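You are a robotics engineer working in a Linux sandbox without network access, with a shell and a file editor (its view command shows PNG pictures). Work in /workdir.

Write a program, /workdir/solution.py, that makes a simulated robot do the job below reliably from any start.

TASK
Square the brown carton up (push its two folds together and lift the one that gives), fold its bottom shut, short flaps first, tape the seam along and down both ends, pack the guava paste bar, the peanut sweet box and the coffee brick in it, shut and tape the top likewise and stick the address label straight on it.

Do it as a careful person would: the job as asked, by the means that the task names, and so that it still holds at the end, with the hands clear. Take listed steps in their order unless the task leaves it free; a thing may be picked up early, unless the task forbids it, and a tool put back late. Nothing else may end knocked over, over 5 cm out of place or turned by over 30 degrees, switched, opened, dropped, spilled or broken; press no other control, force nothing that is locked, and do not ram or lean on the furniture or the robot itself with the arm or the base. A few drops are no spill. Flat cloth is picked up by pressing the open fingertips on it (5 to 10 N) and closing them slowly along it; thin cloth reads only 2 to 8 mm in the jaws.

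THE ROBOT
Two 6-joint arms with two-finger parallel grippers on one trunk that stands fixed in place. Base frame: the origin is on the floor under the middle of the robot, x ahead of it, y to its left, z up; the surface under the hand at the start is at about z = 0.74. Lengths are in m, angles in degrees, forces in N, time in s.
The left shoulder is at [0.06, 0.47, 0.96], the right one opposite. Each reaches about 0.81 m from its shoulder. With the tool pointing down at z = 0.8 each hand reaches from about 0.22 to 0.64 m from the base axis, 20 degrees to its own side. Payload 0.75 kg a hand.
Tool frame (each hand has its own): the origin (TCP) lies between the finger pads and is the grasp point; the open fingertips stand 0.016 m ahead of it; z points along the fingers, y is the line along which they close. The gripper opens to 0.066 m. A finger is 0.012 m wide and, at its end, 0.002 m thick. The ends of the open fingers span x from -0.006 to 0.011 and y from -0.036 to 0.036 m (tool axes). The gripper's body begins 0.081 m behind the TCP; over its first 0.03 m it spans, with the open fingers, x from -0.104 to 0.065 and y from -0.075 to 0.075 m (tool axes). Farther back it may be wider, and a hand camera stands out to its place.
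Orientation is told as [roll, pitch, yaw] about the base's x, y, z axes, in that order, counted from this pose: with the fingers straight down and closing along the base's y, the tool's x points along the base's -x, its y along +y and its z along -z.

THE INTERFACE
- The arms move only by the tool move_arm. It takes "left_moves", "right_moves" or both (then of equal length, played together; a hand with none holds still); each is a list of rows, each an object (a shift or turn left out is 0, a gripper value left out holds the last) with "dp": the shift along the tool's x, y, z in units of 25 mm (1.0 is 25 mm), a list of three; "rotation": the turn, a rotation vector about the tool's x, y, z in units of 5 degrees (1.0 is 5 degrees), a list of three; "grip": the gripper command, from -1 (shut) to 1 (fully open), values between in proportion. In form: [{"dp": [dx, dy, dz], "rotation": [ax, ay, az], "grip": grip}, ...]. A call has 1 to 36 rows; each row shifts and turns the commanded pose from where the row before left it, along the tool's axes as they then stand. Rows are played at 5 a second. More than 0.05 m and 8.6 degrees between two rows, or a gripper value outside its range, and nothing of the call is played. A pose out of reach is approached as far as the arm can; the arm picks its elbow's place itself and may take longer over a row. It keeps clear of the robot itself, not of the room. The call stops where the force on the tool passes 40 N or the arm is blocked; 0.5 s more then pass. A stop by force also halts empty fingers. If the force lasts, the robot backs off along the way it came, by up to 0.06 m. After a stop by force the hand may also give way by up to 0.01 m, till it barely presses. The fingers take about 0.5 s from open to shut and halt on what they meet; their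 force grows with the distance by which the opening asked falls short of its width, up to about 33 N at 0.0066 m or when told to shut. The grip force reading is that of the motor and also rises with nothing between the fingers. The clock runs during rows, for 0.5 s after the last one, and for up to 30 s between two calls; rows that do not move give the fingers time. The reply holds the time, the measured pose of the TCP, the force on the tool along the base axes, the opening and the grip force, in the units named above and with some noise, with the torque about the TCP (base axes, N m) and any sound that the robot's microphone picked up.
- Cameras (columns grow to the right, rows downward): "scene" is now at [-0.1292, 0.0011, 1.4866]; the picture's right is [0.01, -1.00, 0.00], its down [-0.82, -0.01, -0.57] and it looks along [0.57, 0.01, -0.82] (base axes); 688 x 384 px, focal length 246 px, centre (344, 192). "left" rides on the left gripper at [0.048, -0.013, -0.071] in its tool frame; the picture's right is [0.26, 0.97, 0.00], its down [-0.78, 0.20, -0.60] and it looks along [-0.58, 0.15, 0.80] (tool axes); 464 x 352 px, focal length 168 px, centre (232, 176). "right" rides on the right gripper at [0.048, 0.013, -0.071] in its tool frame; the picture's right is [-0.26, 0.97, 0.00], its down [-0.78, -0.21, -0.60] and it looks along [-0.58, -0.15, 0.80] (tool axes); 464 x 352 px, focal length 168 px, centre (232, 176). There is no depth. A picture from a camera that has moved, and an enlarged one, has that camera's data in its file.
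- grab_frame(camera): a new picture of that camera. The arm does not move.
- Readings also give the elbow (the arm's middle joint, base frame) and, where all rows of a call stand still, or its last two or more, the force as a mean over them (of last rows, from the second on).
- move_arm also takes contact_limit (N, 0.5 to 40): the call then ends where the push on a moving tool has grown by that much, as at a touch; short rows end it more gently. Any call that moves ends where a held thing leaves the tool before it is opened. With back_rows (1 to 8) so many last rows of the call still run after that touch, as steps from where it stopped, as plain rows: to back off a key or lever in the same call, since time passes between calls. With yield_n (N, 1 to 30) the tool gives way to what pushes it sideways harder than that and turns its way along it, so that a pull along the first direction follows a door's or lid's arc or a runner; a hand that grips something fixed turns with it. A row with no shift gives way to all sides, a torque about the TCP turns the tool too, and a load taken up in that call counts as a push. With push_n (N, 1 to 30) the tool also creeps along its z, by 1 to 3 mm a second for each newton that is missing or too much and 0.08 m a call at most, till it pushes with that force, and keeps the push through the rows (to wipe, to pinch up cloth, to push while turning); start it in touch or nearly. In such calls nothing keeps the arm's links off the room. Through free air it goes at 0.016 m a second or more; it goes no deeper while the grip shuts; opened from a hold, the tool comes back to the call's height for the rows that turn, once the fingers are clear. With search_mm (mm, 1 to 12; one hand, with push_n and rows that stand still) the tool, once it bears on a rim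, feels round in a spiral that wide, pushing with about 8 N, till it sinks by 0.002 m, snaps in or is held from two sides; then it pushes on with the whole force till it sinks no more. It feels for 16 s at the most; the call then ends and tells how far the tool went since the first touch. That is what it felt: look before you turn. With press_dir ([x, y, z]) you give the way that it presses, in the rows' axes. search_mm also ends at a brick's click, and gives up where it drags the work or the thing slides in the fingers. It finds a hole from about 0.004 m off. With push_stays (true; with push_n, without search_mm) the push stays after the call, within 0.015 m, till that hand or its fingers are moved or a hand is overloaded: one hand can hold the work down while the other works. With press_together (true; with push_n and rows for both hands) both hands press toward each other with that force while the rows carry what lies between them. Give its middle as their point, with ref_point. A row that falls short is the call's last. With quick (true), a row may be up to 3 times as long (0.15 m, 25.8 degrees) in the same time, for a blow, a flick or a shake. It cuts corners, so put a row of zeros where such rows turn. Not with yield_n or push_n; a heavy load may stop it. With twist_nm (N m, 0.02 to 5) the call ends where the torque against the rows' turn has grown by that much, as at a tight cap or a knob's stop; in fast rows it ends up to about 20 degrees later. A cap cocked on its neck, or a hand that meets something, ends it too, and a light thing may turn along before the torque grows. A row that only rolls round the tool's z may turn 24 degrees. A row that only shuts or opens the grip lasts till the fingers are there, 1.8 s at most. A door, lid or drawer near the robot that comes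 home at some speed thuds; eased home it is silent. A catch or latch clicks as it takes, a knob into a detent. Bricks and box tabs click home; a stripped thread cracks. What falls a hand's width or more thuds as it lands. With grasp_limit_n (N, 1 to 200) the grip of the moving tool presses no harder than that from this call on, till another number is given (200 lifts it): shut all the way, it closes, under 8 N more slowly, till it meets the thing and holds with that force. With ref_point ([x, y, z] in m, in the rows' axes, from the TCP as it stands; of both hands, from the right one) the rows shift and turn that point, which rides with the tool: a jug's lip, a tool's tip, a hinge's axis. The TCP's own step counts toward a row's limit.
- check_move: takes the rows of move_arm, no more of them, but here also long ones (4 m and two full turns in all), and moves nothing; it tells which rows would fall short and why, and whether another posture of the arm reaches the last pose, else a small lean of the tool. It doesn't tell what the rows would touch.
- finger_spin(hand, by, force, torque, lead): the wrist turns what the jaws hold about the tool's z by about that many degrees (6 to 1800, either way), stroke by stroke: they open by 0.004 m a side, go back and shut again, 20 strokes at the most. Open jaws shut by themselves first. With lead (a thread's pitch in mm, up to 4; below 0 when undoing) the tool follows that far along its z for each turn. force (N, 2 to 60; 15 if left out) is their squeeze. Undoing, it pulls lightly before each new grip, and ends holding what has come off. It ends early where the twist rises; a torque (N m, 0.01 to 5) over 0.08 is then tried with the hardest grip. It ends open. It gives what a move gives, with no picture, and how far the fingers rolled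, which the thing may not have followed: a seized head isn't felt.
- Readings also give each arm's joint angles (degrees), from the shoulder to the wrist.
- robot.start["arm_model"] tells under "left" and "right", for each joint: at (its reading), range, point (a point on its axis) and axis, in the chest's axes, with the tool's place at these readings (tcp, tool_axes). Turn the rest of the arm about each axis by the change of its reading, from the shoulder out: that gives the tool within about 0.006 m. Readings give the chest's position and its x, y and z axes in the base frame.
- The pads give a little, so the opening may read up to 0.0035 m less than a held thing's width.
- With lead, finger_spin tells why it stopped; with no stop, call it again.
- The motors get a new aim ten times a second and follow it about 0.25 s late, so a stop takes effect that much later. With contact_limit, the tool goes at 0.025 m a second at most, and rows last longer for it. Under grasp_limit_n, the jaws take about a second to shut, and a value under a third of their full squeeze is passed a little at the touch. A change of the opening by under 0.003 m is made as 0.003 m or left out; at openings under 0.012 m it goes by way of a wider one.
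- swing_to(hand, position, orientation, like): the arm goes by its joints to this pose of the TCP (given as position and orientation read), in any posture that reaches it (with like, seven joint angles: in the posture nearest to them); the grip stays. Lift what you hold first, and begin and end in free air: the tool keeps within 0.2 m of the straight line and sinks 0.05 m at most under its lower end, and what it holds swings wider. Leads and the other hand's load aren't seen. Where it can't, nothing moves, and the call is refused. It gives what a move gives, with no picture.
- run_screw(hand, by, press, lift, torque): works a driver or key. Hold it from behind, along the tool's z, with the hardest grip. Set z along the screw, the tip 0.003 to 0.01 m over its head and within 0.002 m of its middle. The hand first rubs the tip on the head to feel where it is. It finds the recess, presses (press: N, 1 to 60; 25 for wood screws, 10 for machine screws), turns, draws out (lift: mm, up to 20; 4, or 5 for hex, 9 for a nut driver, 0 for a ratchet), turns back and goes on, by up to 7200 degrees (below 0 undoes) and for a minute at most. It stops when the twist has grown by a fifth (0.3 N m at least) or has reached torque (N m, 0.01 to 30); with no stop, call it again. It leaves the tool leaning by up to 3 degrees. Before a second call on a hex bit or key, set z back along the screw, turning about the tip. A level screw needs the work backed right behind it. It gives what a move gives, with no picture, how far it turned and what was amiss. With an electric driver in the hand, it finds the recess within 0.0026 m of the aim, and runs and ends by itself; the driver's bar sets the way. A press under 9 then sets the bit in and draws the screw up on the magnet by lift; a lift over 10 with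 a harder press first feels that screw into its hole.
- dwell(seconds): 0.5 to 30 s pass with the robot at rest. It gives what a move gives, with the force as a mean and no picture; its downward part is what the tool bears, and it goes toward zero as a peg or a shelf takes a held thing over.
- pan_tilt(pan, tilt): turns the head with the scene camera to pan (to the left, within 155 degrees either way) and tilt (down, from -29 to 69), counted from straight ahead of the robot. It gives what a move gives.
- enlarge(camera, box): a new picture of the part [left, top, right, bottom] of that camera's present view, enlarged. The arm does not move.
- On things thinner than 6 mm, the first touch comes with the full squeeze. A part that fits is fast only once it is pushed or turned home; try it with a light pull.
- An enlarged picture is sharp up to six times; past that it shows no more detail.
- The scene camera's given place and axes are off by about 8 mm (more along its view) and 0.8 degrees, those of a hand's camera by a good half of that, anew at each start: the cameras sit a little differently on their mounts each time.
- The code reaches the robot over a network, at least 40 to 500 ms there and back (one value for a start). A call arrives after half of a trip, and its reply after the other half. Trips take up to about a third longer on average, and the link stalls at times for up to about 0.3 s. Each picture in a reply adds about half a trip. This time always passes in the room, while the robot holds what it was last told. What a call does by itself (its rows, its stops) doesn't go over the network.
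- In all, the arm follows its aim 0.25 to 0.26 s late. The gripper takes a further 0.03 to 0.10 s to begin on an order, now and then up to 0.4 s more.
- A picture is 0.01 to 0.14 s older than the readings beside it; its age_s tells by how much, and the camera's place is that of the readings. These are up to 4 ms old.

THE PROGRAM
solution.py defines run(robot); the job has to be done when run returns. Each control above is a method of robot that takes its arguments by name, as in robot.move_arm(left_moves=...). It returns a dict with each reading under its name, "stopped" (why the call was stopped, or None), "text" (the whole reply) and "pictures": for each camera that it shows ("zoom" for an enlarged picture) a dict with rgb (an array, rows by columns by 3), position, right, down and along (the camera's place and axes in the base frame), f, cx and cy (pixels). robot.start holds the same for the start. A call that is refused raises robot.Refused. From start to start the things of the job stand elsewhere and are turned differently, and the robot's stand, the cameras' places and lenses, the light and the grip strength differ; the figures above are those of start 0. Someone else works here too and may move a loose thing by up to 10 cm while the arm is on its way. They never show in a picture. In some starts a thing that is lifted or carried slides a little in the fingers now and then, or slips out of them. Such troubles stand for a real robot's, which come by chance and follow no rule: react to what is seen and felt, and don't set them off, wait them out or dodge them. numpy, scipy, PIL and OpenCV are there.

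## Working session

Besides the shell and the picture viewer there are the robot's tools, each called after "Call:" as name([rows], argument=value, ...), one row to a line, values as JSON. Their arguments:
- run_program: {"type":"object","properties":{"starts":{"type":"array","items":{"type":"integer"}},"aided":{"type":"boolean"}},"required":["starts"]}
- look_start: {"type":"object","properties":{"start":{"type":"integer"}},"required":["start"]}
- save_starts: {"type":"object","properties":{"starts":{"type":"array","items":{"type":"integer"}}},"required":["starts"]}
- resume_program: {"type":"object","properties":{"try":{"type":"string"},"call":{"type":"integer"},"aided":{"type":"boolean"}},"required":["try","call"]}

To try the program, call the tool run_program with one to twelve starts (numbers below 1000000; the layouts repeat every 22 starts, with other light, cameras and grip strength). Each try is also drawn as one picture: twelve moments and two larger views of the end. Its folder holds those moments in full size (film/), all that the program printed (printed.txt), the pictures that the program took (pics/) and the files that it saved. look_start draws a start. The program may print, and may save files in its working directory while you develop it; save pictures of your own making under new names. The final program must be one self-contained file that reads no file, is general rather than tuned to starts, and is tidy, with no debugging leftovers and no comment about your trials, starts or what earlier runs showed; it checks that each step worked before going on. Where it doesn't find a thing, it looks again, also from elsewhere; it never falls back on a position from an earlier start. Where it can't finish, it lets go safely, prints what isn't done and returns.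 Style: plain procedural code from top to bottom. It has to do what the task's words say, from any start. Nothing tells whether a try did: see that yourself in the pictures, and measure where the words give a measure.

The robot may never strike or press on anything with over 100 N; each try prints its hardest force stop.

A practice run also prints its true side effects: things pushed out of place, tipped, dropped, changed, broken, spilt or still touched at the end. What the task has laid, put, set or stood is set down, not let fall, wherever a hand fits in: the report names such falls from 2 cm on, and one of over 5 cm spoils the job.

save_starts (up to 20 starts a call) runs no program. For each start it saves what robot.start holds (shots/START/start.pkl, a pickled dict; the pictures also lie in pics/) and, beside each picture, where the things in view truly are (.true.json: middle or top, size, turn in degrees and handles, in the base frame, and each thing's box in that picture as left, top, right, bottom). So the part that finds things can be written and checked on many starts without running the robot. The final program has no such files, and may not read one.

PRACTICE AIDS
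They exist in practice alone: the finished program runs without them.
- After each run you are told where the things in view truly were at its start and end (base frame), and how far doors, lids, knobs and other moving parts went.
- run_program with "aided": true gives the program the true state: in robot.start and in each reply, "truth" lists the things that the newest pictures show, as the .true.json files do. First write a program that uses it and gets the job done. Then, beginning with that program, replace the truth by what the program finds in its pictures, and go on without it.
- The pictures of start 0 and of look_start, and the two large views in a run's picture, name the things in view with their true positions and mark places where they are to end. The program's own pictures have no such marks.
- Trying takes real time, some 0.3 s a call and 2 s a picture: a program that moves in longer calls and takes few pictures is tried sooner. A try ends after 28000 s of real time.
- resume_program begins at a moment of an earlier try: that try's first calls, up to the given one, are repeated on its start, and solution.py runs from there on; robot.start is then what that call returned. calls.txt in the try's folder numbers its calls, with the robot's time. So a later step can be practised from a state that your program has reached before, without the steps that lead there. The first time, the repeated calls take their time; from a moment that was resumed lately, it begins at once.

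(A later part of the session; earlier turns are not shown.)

```bash
cd /workdir/dev; ls; wc -l *.py | tail -40
```

```text
all.py
cal.py
cal_start4.pkl
cal_start5.pkl
cam.py
core.py
dbg.py
dry.py
e41.py
e42.py
e43.py
e44.py
e45.py
e46.py
e50.py
e51.py
e52.py
e53.py
e_res.py
e_t.py
final.py
flap.py
job.py
k16.py
k18.py
k19.py
k20.py
k21.py
k22.py
k23.py
k24.py
k25.py
k26.py
k27.py
k30.py
k31.py
k32.py
k33.py
k34.py
k35.py
k36.py
k37.py
k38.py
k40.py
k41.py
k42.py
k43.py
k50.py
k51.py
k52.py
k53.py
k54.py
k60.py
k61.py
k62.py
k63.py
k64.py
k65.py
k70.py
k71.py
k72.py
k73.py
k74.py
k80.py
k81.py
k82.py
k83.py
label.py
last.sh
lay.py
layouts.json
lg.sh
look.py
marg.py
mk.sh
mont.py
off.py
old
ov.py
pack.py
rect.py
res.sh
see.py
sq.py
sub.py
tape.py
things.py
tp.py
turn.py
x1.py
x2.py
x3.py
x4.py
x5.py
     6 k52.py
     3 k53.py
    17 k54.py
    13 k60.py
    11 k61.py
     6 k62.py
     4 k63.py
    18 k64.py
    18 k65.py
    20 k70.py
    16 k71.py
    21 k72.py
    13 k73.py
     3 k74.py
    10 k80.py
    16 k81.py
    16 k82.py
    10 k83.py
    97 label.py
    11 lay.py
    13 look.py
    12 marg.py
    13 mont.py
    23 off.py
     7 ov.py
   129 pack.py
    22 rect.py
    86 see.py
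   162 sq.py
     5 sub.py
   226 tape.py
   110 things.py
    12 tp.py
   119 turn.py
    59 x1.py
    26 x2.py
     8 x3.py
    40 x4.py
    37 x5.py
  2982 total
```

```bash
cd /workdir/dev; cat tape.py
```

```text
# ---------------------------------------------------------------- taping

ROLLER, HANDLE = V(0.1415, -0.0505, 0), V(-0.047, -0.017, -0.006)
CLEAR = V(55, -18, 115, -50, 55, -10)


def gun_hold(slant):
    """The tool's axes in the gun's, with the fingers at that slant to the handle."""
    return rot(Y, -slant) @ DOWN @ rot(Z, 180)


def gun_pose(roller, yaw, lean):
    """The hand's pose that stands the gun on its roller there, with the handle leaning ahead along the seam."""
    x = rot(along(yaw), -lean) @ -Z
    R = np.stack([x, np.cross(-along(yaw), x), -along(yaw)], 1) @ S['gun'][1].T
    return roller - R @ S['gun'][0], R


def held_gun(*x):
    """The gun's origin and axes in the tool's, when it sits that far from its usual place."""
    G = turned(V(*x[3:])) @ gun_hold(47).T
    return V(*x[:3]) - G @ HANDLE, G


def note_gun(x):
    origin, G = held_gun(*x)
    S['gun'] = origin + G @ ROLLER, G
    bear('right', 4.5, origin + G @ V(0.02, 0, 0), S['gun'][0])


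def holds_gun():
    return holds('right', 0.012, 0.03)


def see_gun():
    """See how the gun sits in the hand."""
    def shape(*x):
        origin, G = held_gun(*x)
        return placed(BAND + GUN, p + R @ origin, R @ G)
    p, R = now('right')
    pictures = [picture('right'), close_up(p - 0.05 * Z, 0.55)]
    x = fit(pictures, shape, np.zeros(6), V(0.005, 0.002, 0.005, 2, 4, 2), trust=100); tell('gun', x * ([1000] * 3 + [1] * 3), shares(pictures, shape(*x))); fitted(pictures, shape(*x))
    require(holds_gun() and shares(pictures, shape(*x))[1] > 0.65, 'the tape gun is not in the hand')
    note_gun(x)
    require(np.linalg.norm(x[:3]) < 0.016 and x[4] > -10, 'the tape gun has slid in the fingers')


def gun_grasp(x, z, slant, point=HANDLE):
    """The hand z over its hold on the lying gun, turned with it as far as the wrist allows."""
    p = V(*x[:2], GUN_LEVEL + z) + rot(Z, x[2]) @ point
    out = heading(p - SHOULDER['right'])
    turn = wrap(x[2] - out)
    return p, rot(Z, out + (min(turn, -12) if turn < 6 else max(turn, 12))) @ gun_hold(slant)


def roller():
    p, R = now('right')
    return p + R @ S['gun'][0]


def take_gun():
    def over(z):
        return gun_grasp(x, z, slant)
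    x = find_gun()
    slant = max(range(20, -21, -10), key=lambda a: min(0, *(margin('right', gun_grasp(x, z, a)) for z in (0, 0.17)))); tell('slant', slant)
    swing('right', over(0.14))
    go('right', over(0.045), grip=0.5, hold=1)
    learn('right')
    x = stays(flat_on(GUN, GUN_LEVEL), x, 0.6, 'right')
    go('right', over(0), speed=0.06)
    grip('right', -1, grasp_limit_n=200); sh('shut','right')
    if not holds_gun():
        grip('right', 0.6)
        raise Trouble('the tape gun is not between the fingers')
    if 'gun place' not in S or np.linalg.norm((x - S.pop('gun left', x))[:2]) > 0.025:
        S['gun place'] = V(max(x[0], 0.395), *x[1:])
    note_gun(np.zeros(6))
    go('right', over(0.17), speed=0.08)
    for squeeze in (16, 200):  # eased for a moment, the grip lets the gun swing down to its rest against the hand
        go('right', over(0.17), grip=-1, grasp_limit_n=squeeze, hold=5); sh('eased','right')
    if abs(wrap(x[2] - S['gun place'][2])) > 25:
        go('right', over(0.26), speed=0.08)
        glide({'right': joints('right', gun_grasp(S['gun place'], 0.26, 20))})


def lay_gun():
    """Lift the gun clear of the carton and lay it back, nose first; it pivots in the fingers till it lies flat."""
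    def over(z):
        return gun_grasp(S['gun place'], z, 28, ROLLER - S['gun'][1].T @ S['gun'][0])
    p, R = now('right')
    go('right', (p + max(TABLE + INVERTED + 0.05 - roller()[2], 0) * Z, R), speed=0.1, push=0 * Z)
    glide({'right': CLEAR})
    glide({'right': joints('right', over(0.2))})
    go('right', over(0.13), speed=0.1)
    learn('right')
    go('right', over(0.015), speed=0.06)
    go('right', over(0.015), push_n=7, press_dir=list(over(0)[1].T @ -Z), hold=10); sh('laid','right')
    bear('right')
    grip('right', 0.6)
    go('right', over(0.04), speed=0.05)
    go('right', over(0.16))


def gun_is_back():
    S['gun left'] = x = find_gun(); tell('gun back', (x - S['gun place']) * (1000, 1000, 1))
    return np.linalg.norm((x - S['gun place'])[:2]) < 0.03 and abs(wrap(x[2] - S['gun place'][2])) < 20


def hold_seam(m, yaw):
    """Press both long flaps shut with the left hand's fingers astride the seam."""
    def fingers(z):
        return poke(m + 0.07 * along(yaw + 90) + (S['rim'] + z) * Z, yaw - 90, 48)
    swing('left', fingers(0.14), V(0, 0, 0, -90, 0, 90))
    go('left', fingers(0.075), grip=1)
    arrive('left')
    carton_stays()
    go('left', fingers(0.018), speed=0.05, push=-12 * Z)
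    go('left', fingers(0.008), speed=0.02, grip=0.3, push=-16 * Z)
    press('left', 20); sh('held','left',a=True)


def find_seam():
    """The middle and turn of the shut carton, put right by the dark line between its flaps where that shows."""
    def darkness(x):
        line = m + x[0] * along(yaw) + (S['rim'] + 0.002) * Z + np.outer(np.linspace(-0.115, 0.03, 50), along(yaw + x[1] + 90))
        left, middle, right = sample(P, light, V(*[line + d * along(yaw) for d in (-0.003, 0, 0.003)]))
        return np.clip(np.minimum(left, right) - middle, 0, 0.4).mean()
    x = confirm(carton(S['rim'], 90, 90, 90), S['carton'], 0.8, trust=40)
    require(x is not None, 'the carton has shifted')
    m, yaw = V(*x[:2], TABLE), x[2]
    P = close_up(m + S['rim'] * Z, 0.4)
    light = np.log(grey(P).astype('f') + 10)
    best = max(((n, turn) for n in np.arange(-0.012, 0.012, 0.0005) for turn in np.arange(-4, 4, 0.4)), key=darkness); tell('seam', V(*best), darkness(best))
    return (m + best[0] * along(yaw), yaw + best[1]) if darkness(best) > 0.15 else (m, yaw)


def run_tape():
    """Roll a strip up the far wall, along the seam and down the near wall, and cut it there."""
    def at(e, z, lean, n=0.007):
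        return gun_pose(m + e * along(yaw + 90) + n * along(yaw) + (rim + 0.002 + z) * Z, yaw, lean)
    def roll(way, push, speed=0.025, **options):
        """Returns whether tape was heard to come off the roll."""
        go('right', [at(*w) for w in way], speed=speed, push=push, **options); rolled(way[-1], m, yaw, rim, S['r'].get('heard'))
        return 'rip' in S['r'].get('heard', '')
    def roll_on(*places):
        for e in places:
            down = list(at(e, 0, 0)[1].T @ -Z)
            any(roll([(e, 0.012, 0)], 2 * t - 12 * Z, 0.035, push_n=newtons, press_dir=down, hold=1) for newtons in (10, 12, 14))
            require(abs(roller()[2] - TABLE - rim - 0.014) < 0.014, 'the roller is not on the carton')
    def make_height():
        S['cmd']['right'] = S['cmd']['right'][0] - lag('right') * Z, S['cmd']['right'][1]
    def droop():
        """How far the roller has sunk by prying the jaws apart."""
        return 8 * (width('right') - shut)
    def anchor(z):
        return poke(m + 0.058 * along(yaw) - 0.02 * t + (rim + z) * Z, -100, 50)
    carton_stays()
    (m, yaw), rim = carton_place(), S['rim']
    go('right', [at(-0.18, 0.19 - rim, 10, -0.19), at(-0.18, 0.125 - rim, 3, -0.19)], speed=0.12, turn=25)
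    learn('right')
    hold_seam(m, yaw)
    m, yaw = find_seam()
    t, end, shut = along(yaw + 90), 0.1355, width('right')
    see_gun(); rolled((-0.18,0.125-rim,3), m, yaw, rim)
    go('right', [at(-0.18, 0.125 - rim, 3, -0.1), at(-0.17, -0.04, 9, 0), at(-0.155, -0.06, 9, 0)], speed=0.08)
    arrive('right')
    for z in (-0.053, -0.033, -0.012):
        stuck = any(roll([(-end + 0.01, z, 9, -0.001)], newtons * t + 2 * Z, hold=2) for newtons in (5, 7))
        require(stuck or z < -0.05, 'the tape does not stick to the far end')
    roll([(-end + 0.002, 0.01, 9), (-end + 0.006, 0.02, 9)], 0 * t)
    make_height()
    roll([(-end + 0.01, 0.025, 9), (-0.095, 0.024, 0)], 0 * t)
    roll_on(-0.092, -0.074, -0.056, -0.038, -0.02)
    S.update(short=90, near=90, far=90)
    p, R = S['goal']['left']
    go('left', [(p + 0.05 * Z, R), (p + V(0, 0.16, 0.08), R)], push=0 * Z)
    swing('left', back(anchor(0.05), 0.08))
    roll_on(0, 0.02, 0.04, 0.06)
    go('left', anchor(0.03), grip=0.4)
    learn('left')
    go('left', anchor(0.004), speed=0.04, push=-10 * Z)
    press('left', 20)
    roll_on(0.078, 0.096)
    last = 0.114 + lag('right') @ t
    roll_on(last)
    roll([(last, 0.036, 0)], 1 * t, 0.03)
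    roll([(0.138, 0.034, 40), (0.157, 0.022, 56, 0.01), (0.157, -0.01, 56, 0.01)], 1 * t, 0.04)
    make_height()
    roll([(0.152, -0.02, 56, 0.01)], 0 * t)
    for z, pushes in ((-0.02, (2, 4, 6.5)), (-0.053, (4, 6.5))):
        any(roll([(end - 0.005, z + droop(), 56, 0.01)], -newtons * t, hold=1) for newtons in pushes)
    z = -0.053 + droop()
    for lean in (46, 38, 32):
        roll([(end - 0.007, z, lean)], -5 * t, turn=12)
    roll([(end + 0.012, -0.045, 45), (end + 0.015, 0.0, 52), (0.13, 0.035, 55)], 0 * t, 0.05)


def taped():
    """Whether the tape's stronger colour shows against the bare card all along the seam and down the near wall."""
    m, yaw = find_carton()
    t, top = along(yaw + 90), m + (S['rim'] + 0.002) * Z
    P = close_up(top - 0.03 * Z, 0.55); keep('taped',P)
    line = V(*[top + e * t for e in np.linspace(-0.11, 0.11, 12)], *[top + 0.1235 * t - z * Z for z in (0.012, 0.03)])
    strength = cv2.cvtColor(cv2.GaussianBlur(P['rgb'].astype('f') / 255, (0, 0), 1), cv2.COLOR_RGB2HSV)[..., 1]
    left, middle, right = sample(P, strength, V(*[line + d * along(yaw) for d in (-0.045, 0, 0.045)])); tell('tape', middle - np.maximum(left, right))
    return np.all(middle - np.maximum(left, right) > 0.1)


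def tape():
    if holds_gun():
        lay_gun()
    carry(TAPING)
    done = S['near'] == 90 and taped()
    if not done or not gun_is_back():
        take_gun()
        try:
            if not done:
                run_tape()
        finally:
            if holds_gun():
                lay_gun()
        withdraw()
        require(gun_is_back(), 'the tape gun is not back in its place')
        require(taped(), 'the tape is not all along the seam and down both ends')
```

```bash
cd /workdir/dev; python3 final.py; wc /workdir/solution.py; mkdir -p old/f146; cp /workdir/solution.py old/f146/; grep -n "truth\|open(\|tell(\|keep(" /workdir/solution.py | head
```

```text
unused ['run']
semicolons [5]
1606 lines, longest 163
 1605  9763 70444 /workdir/solution.py
```

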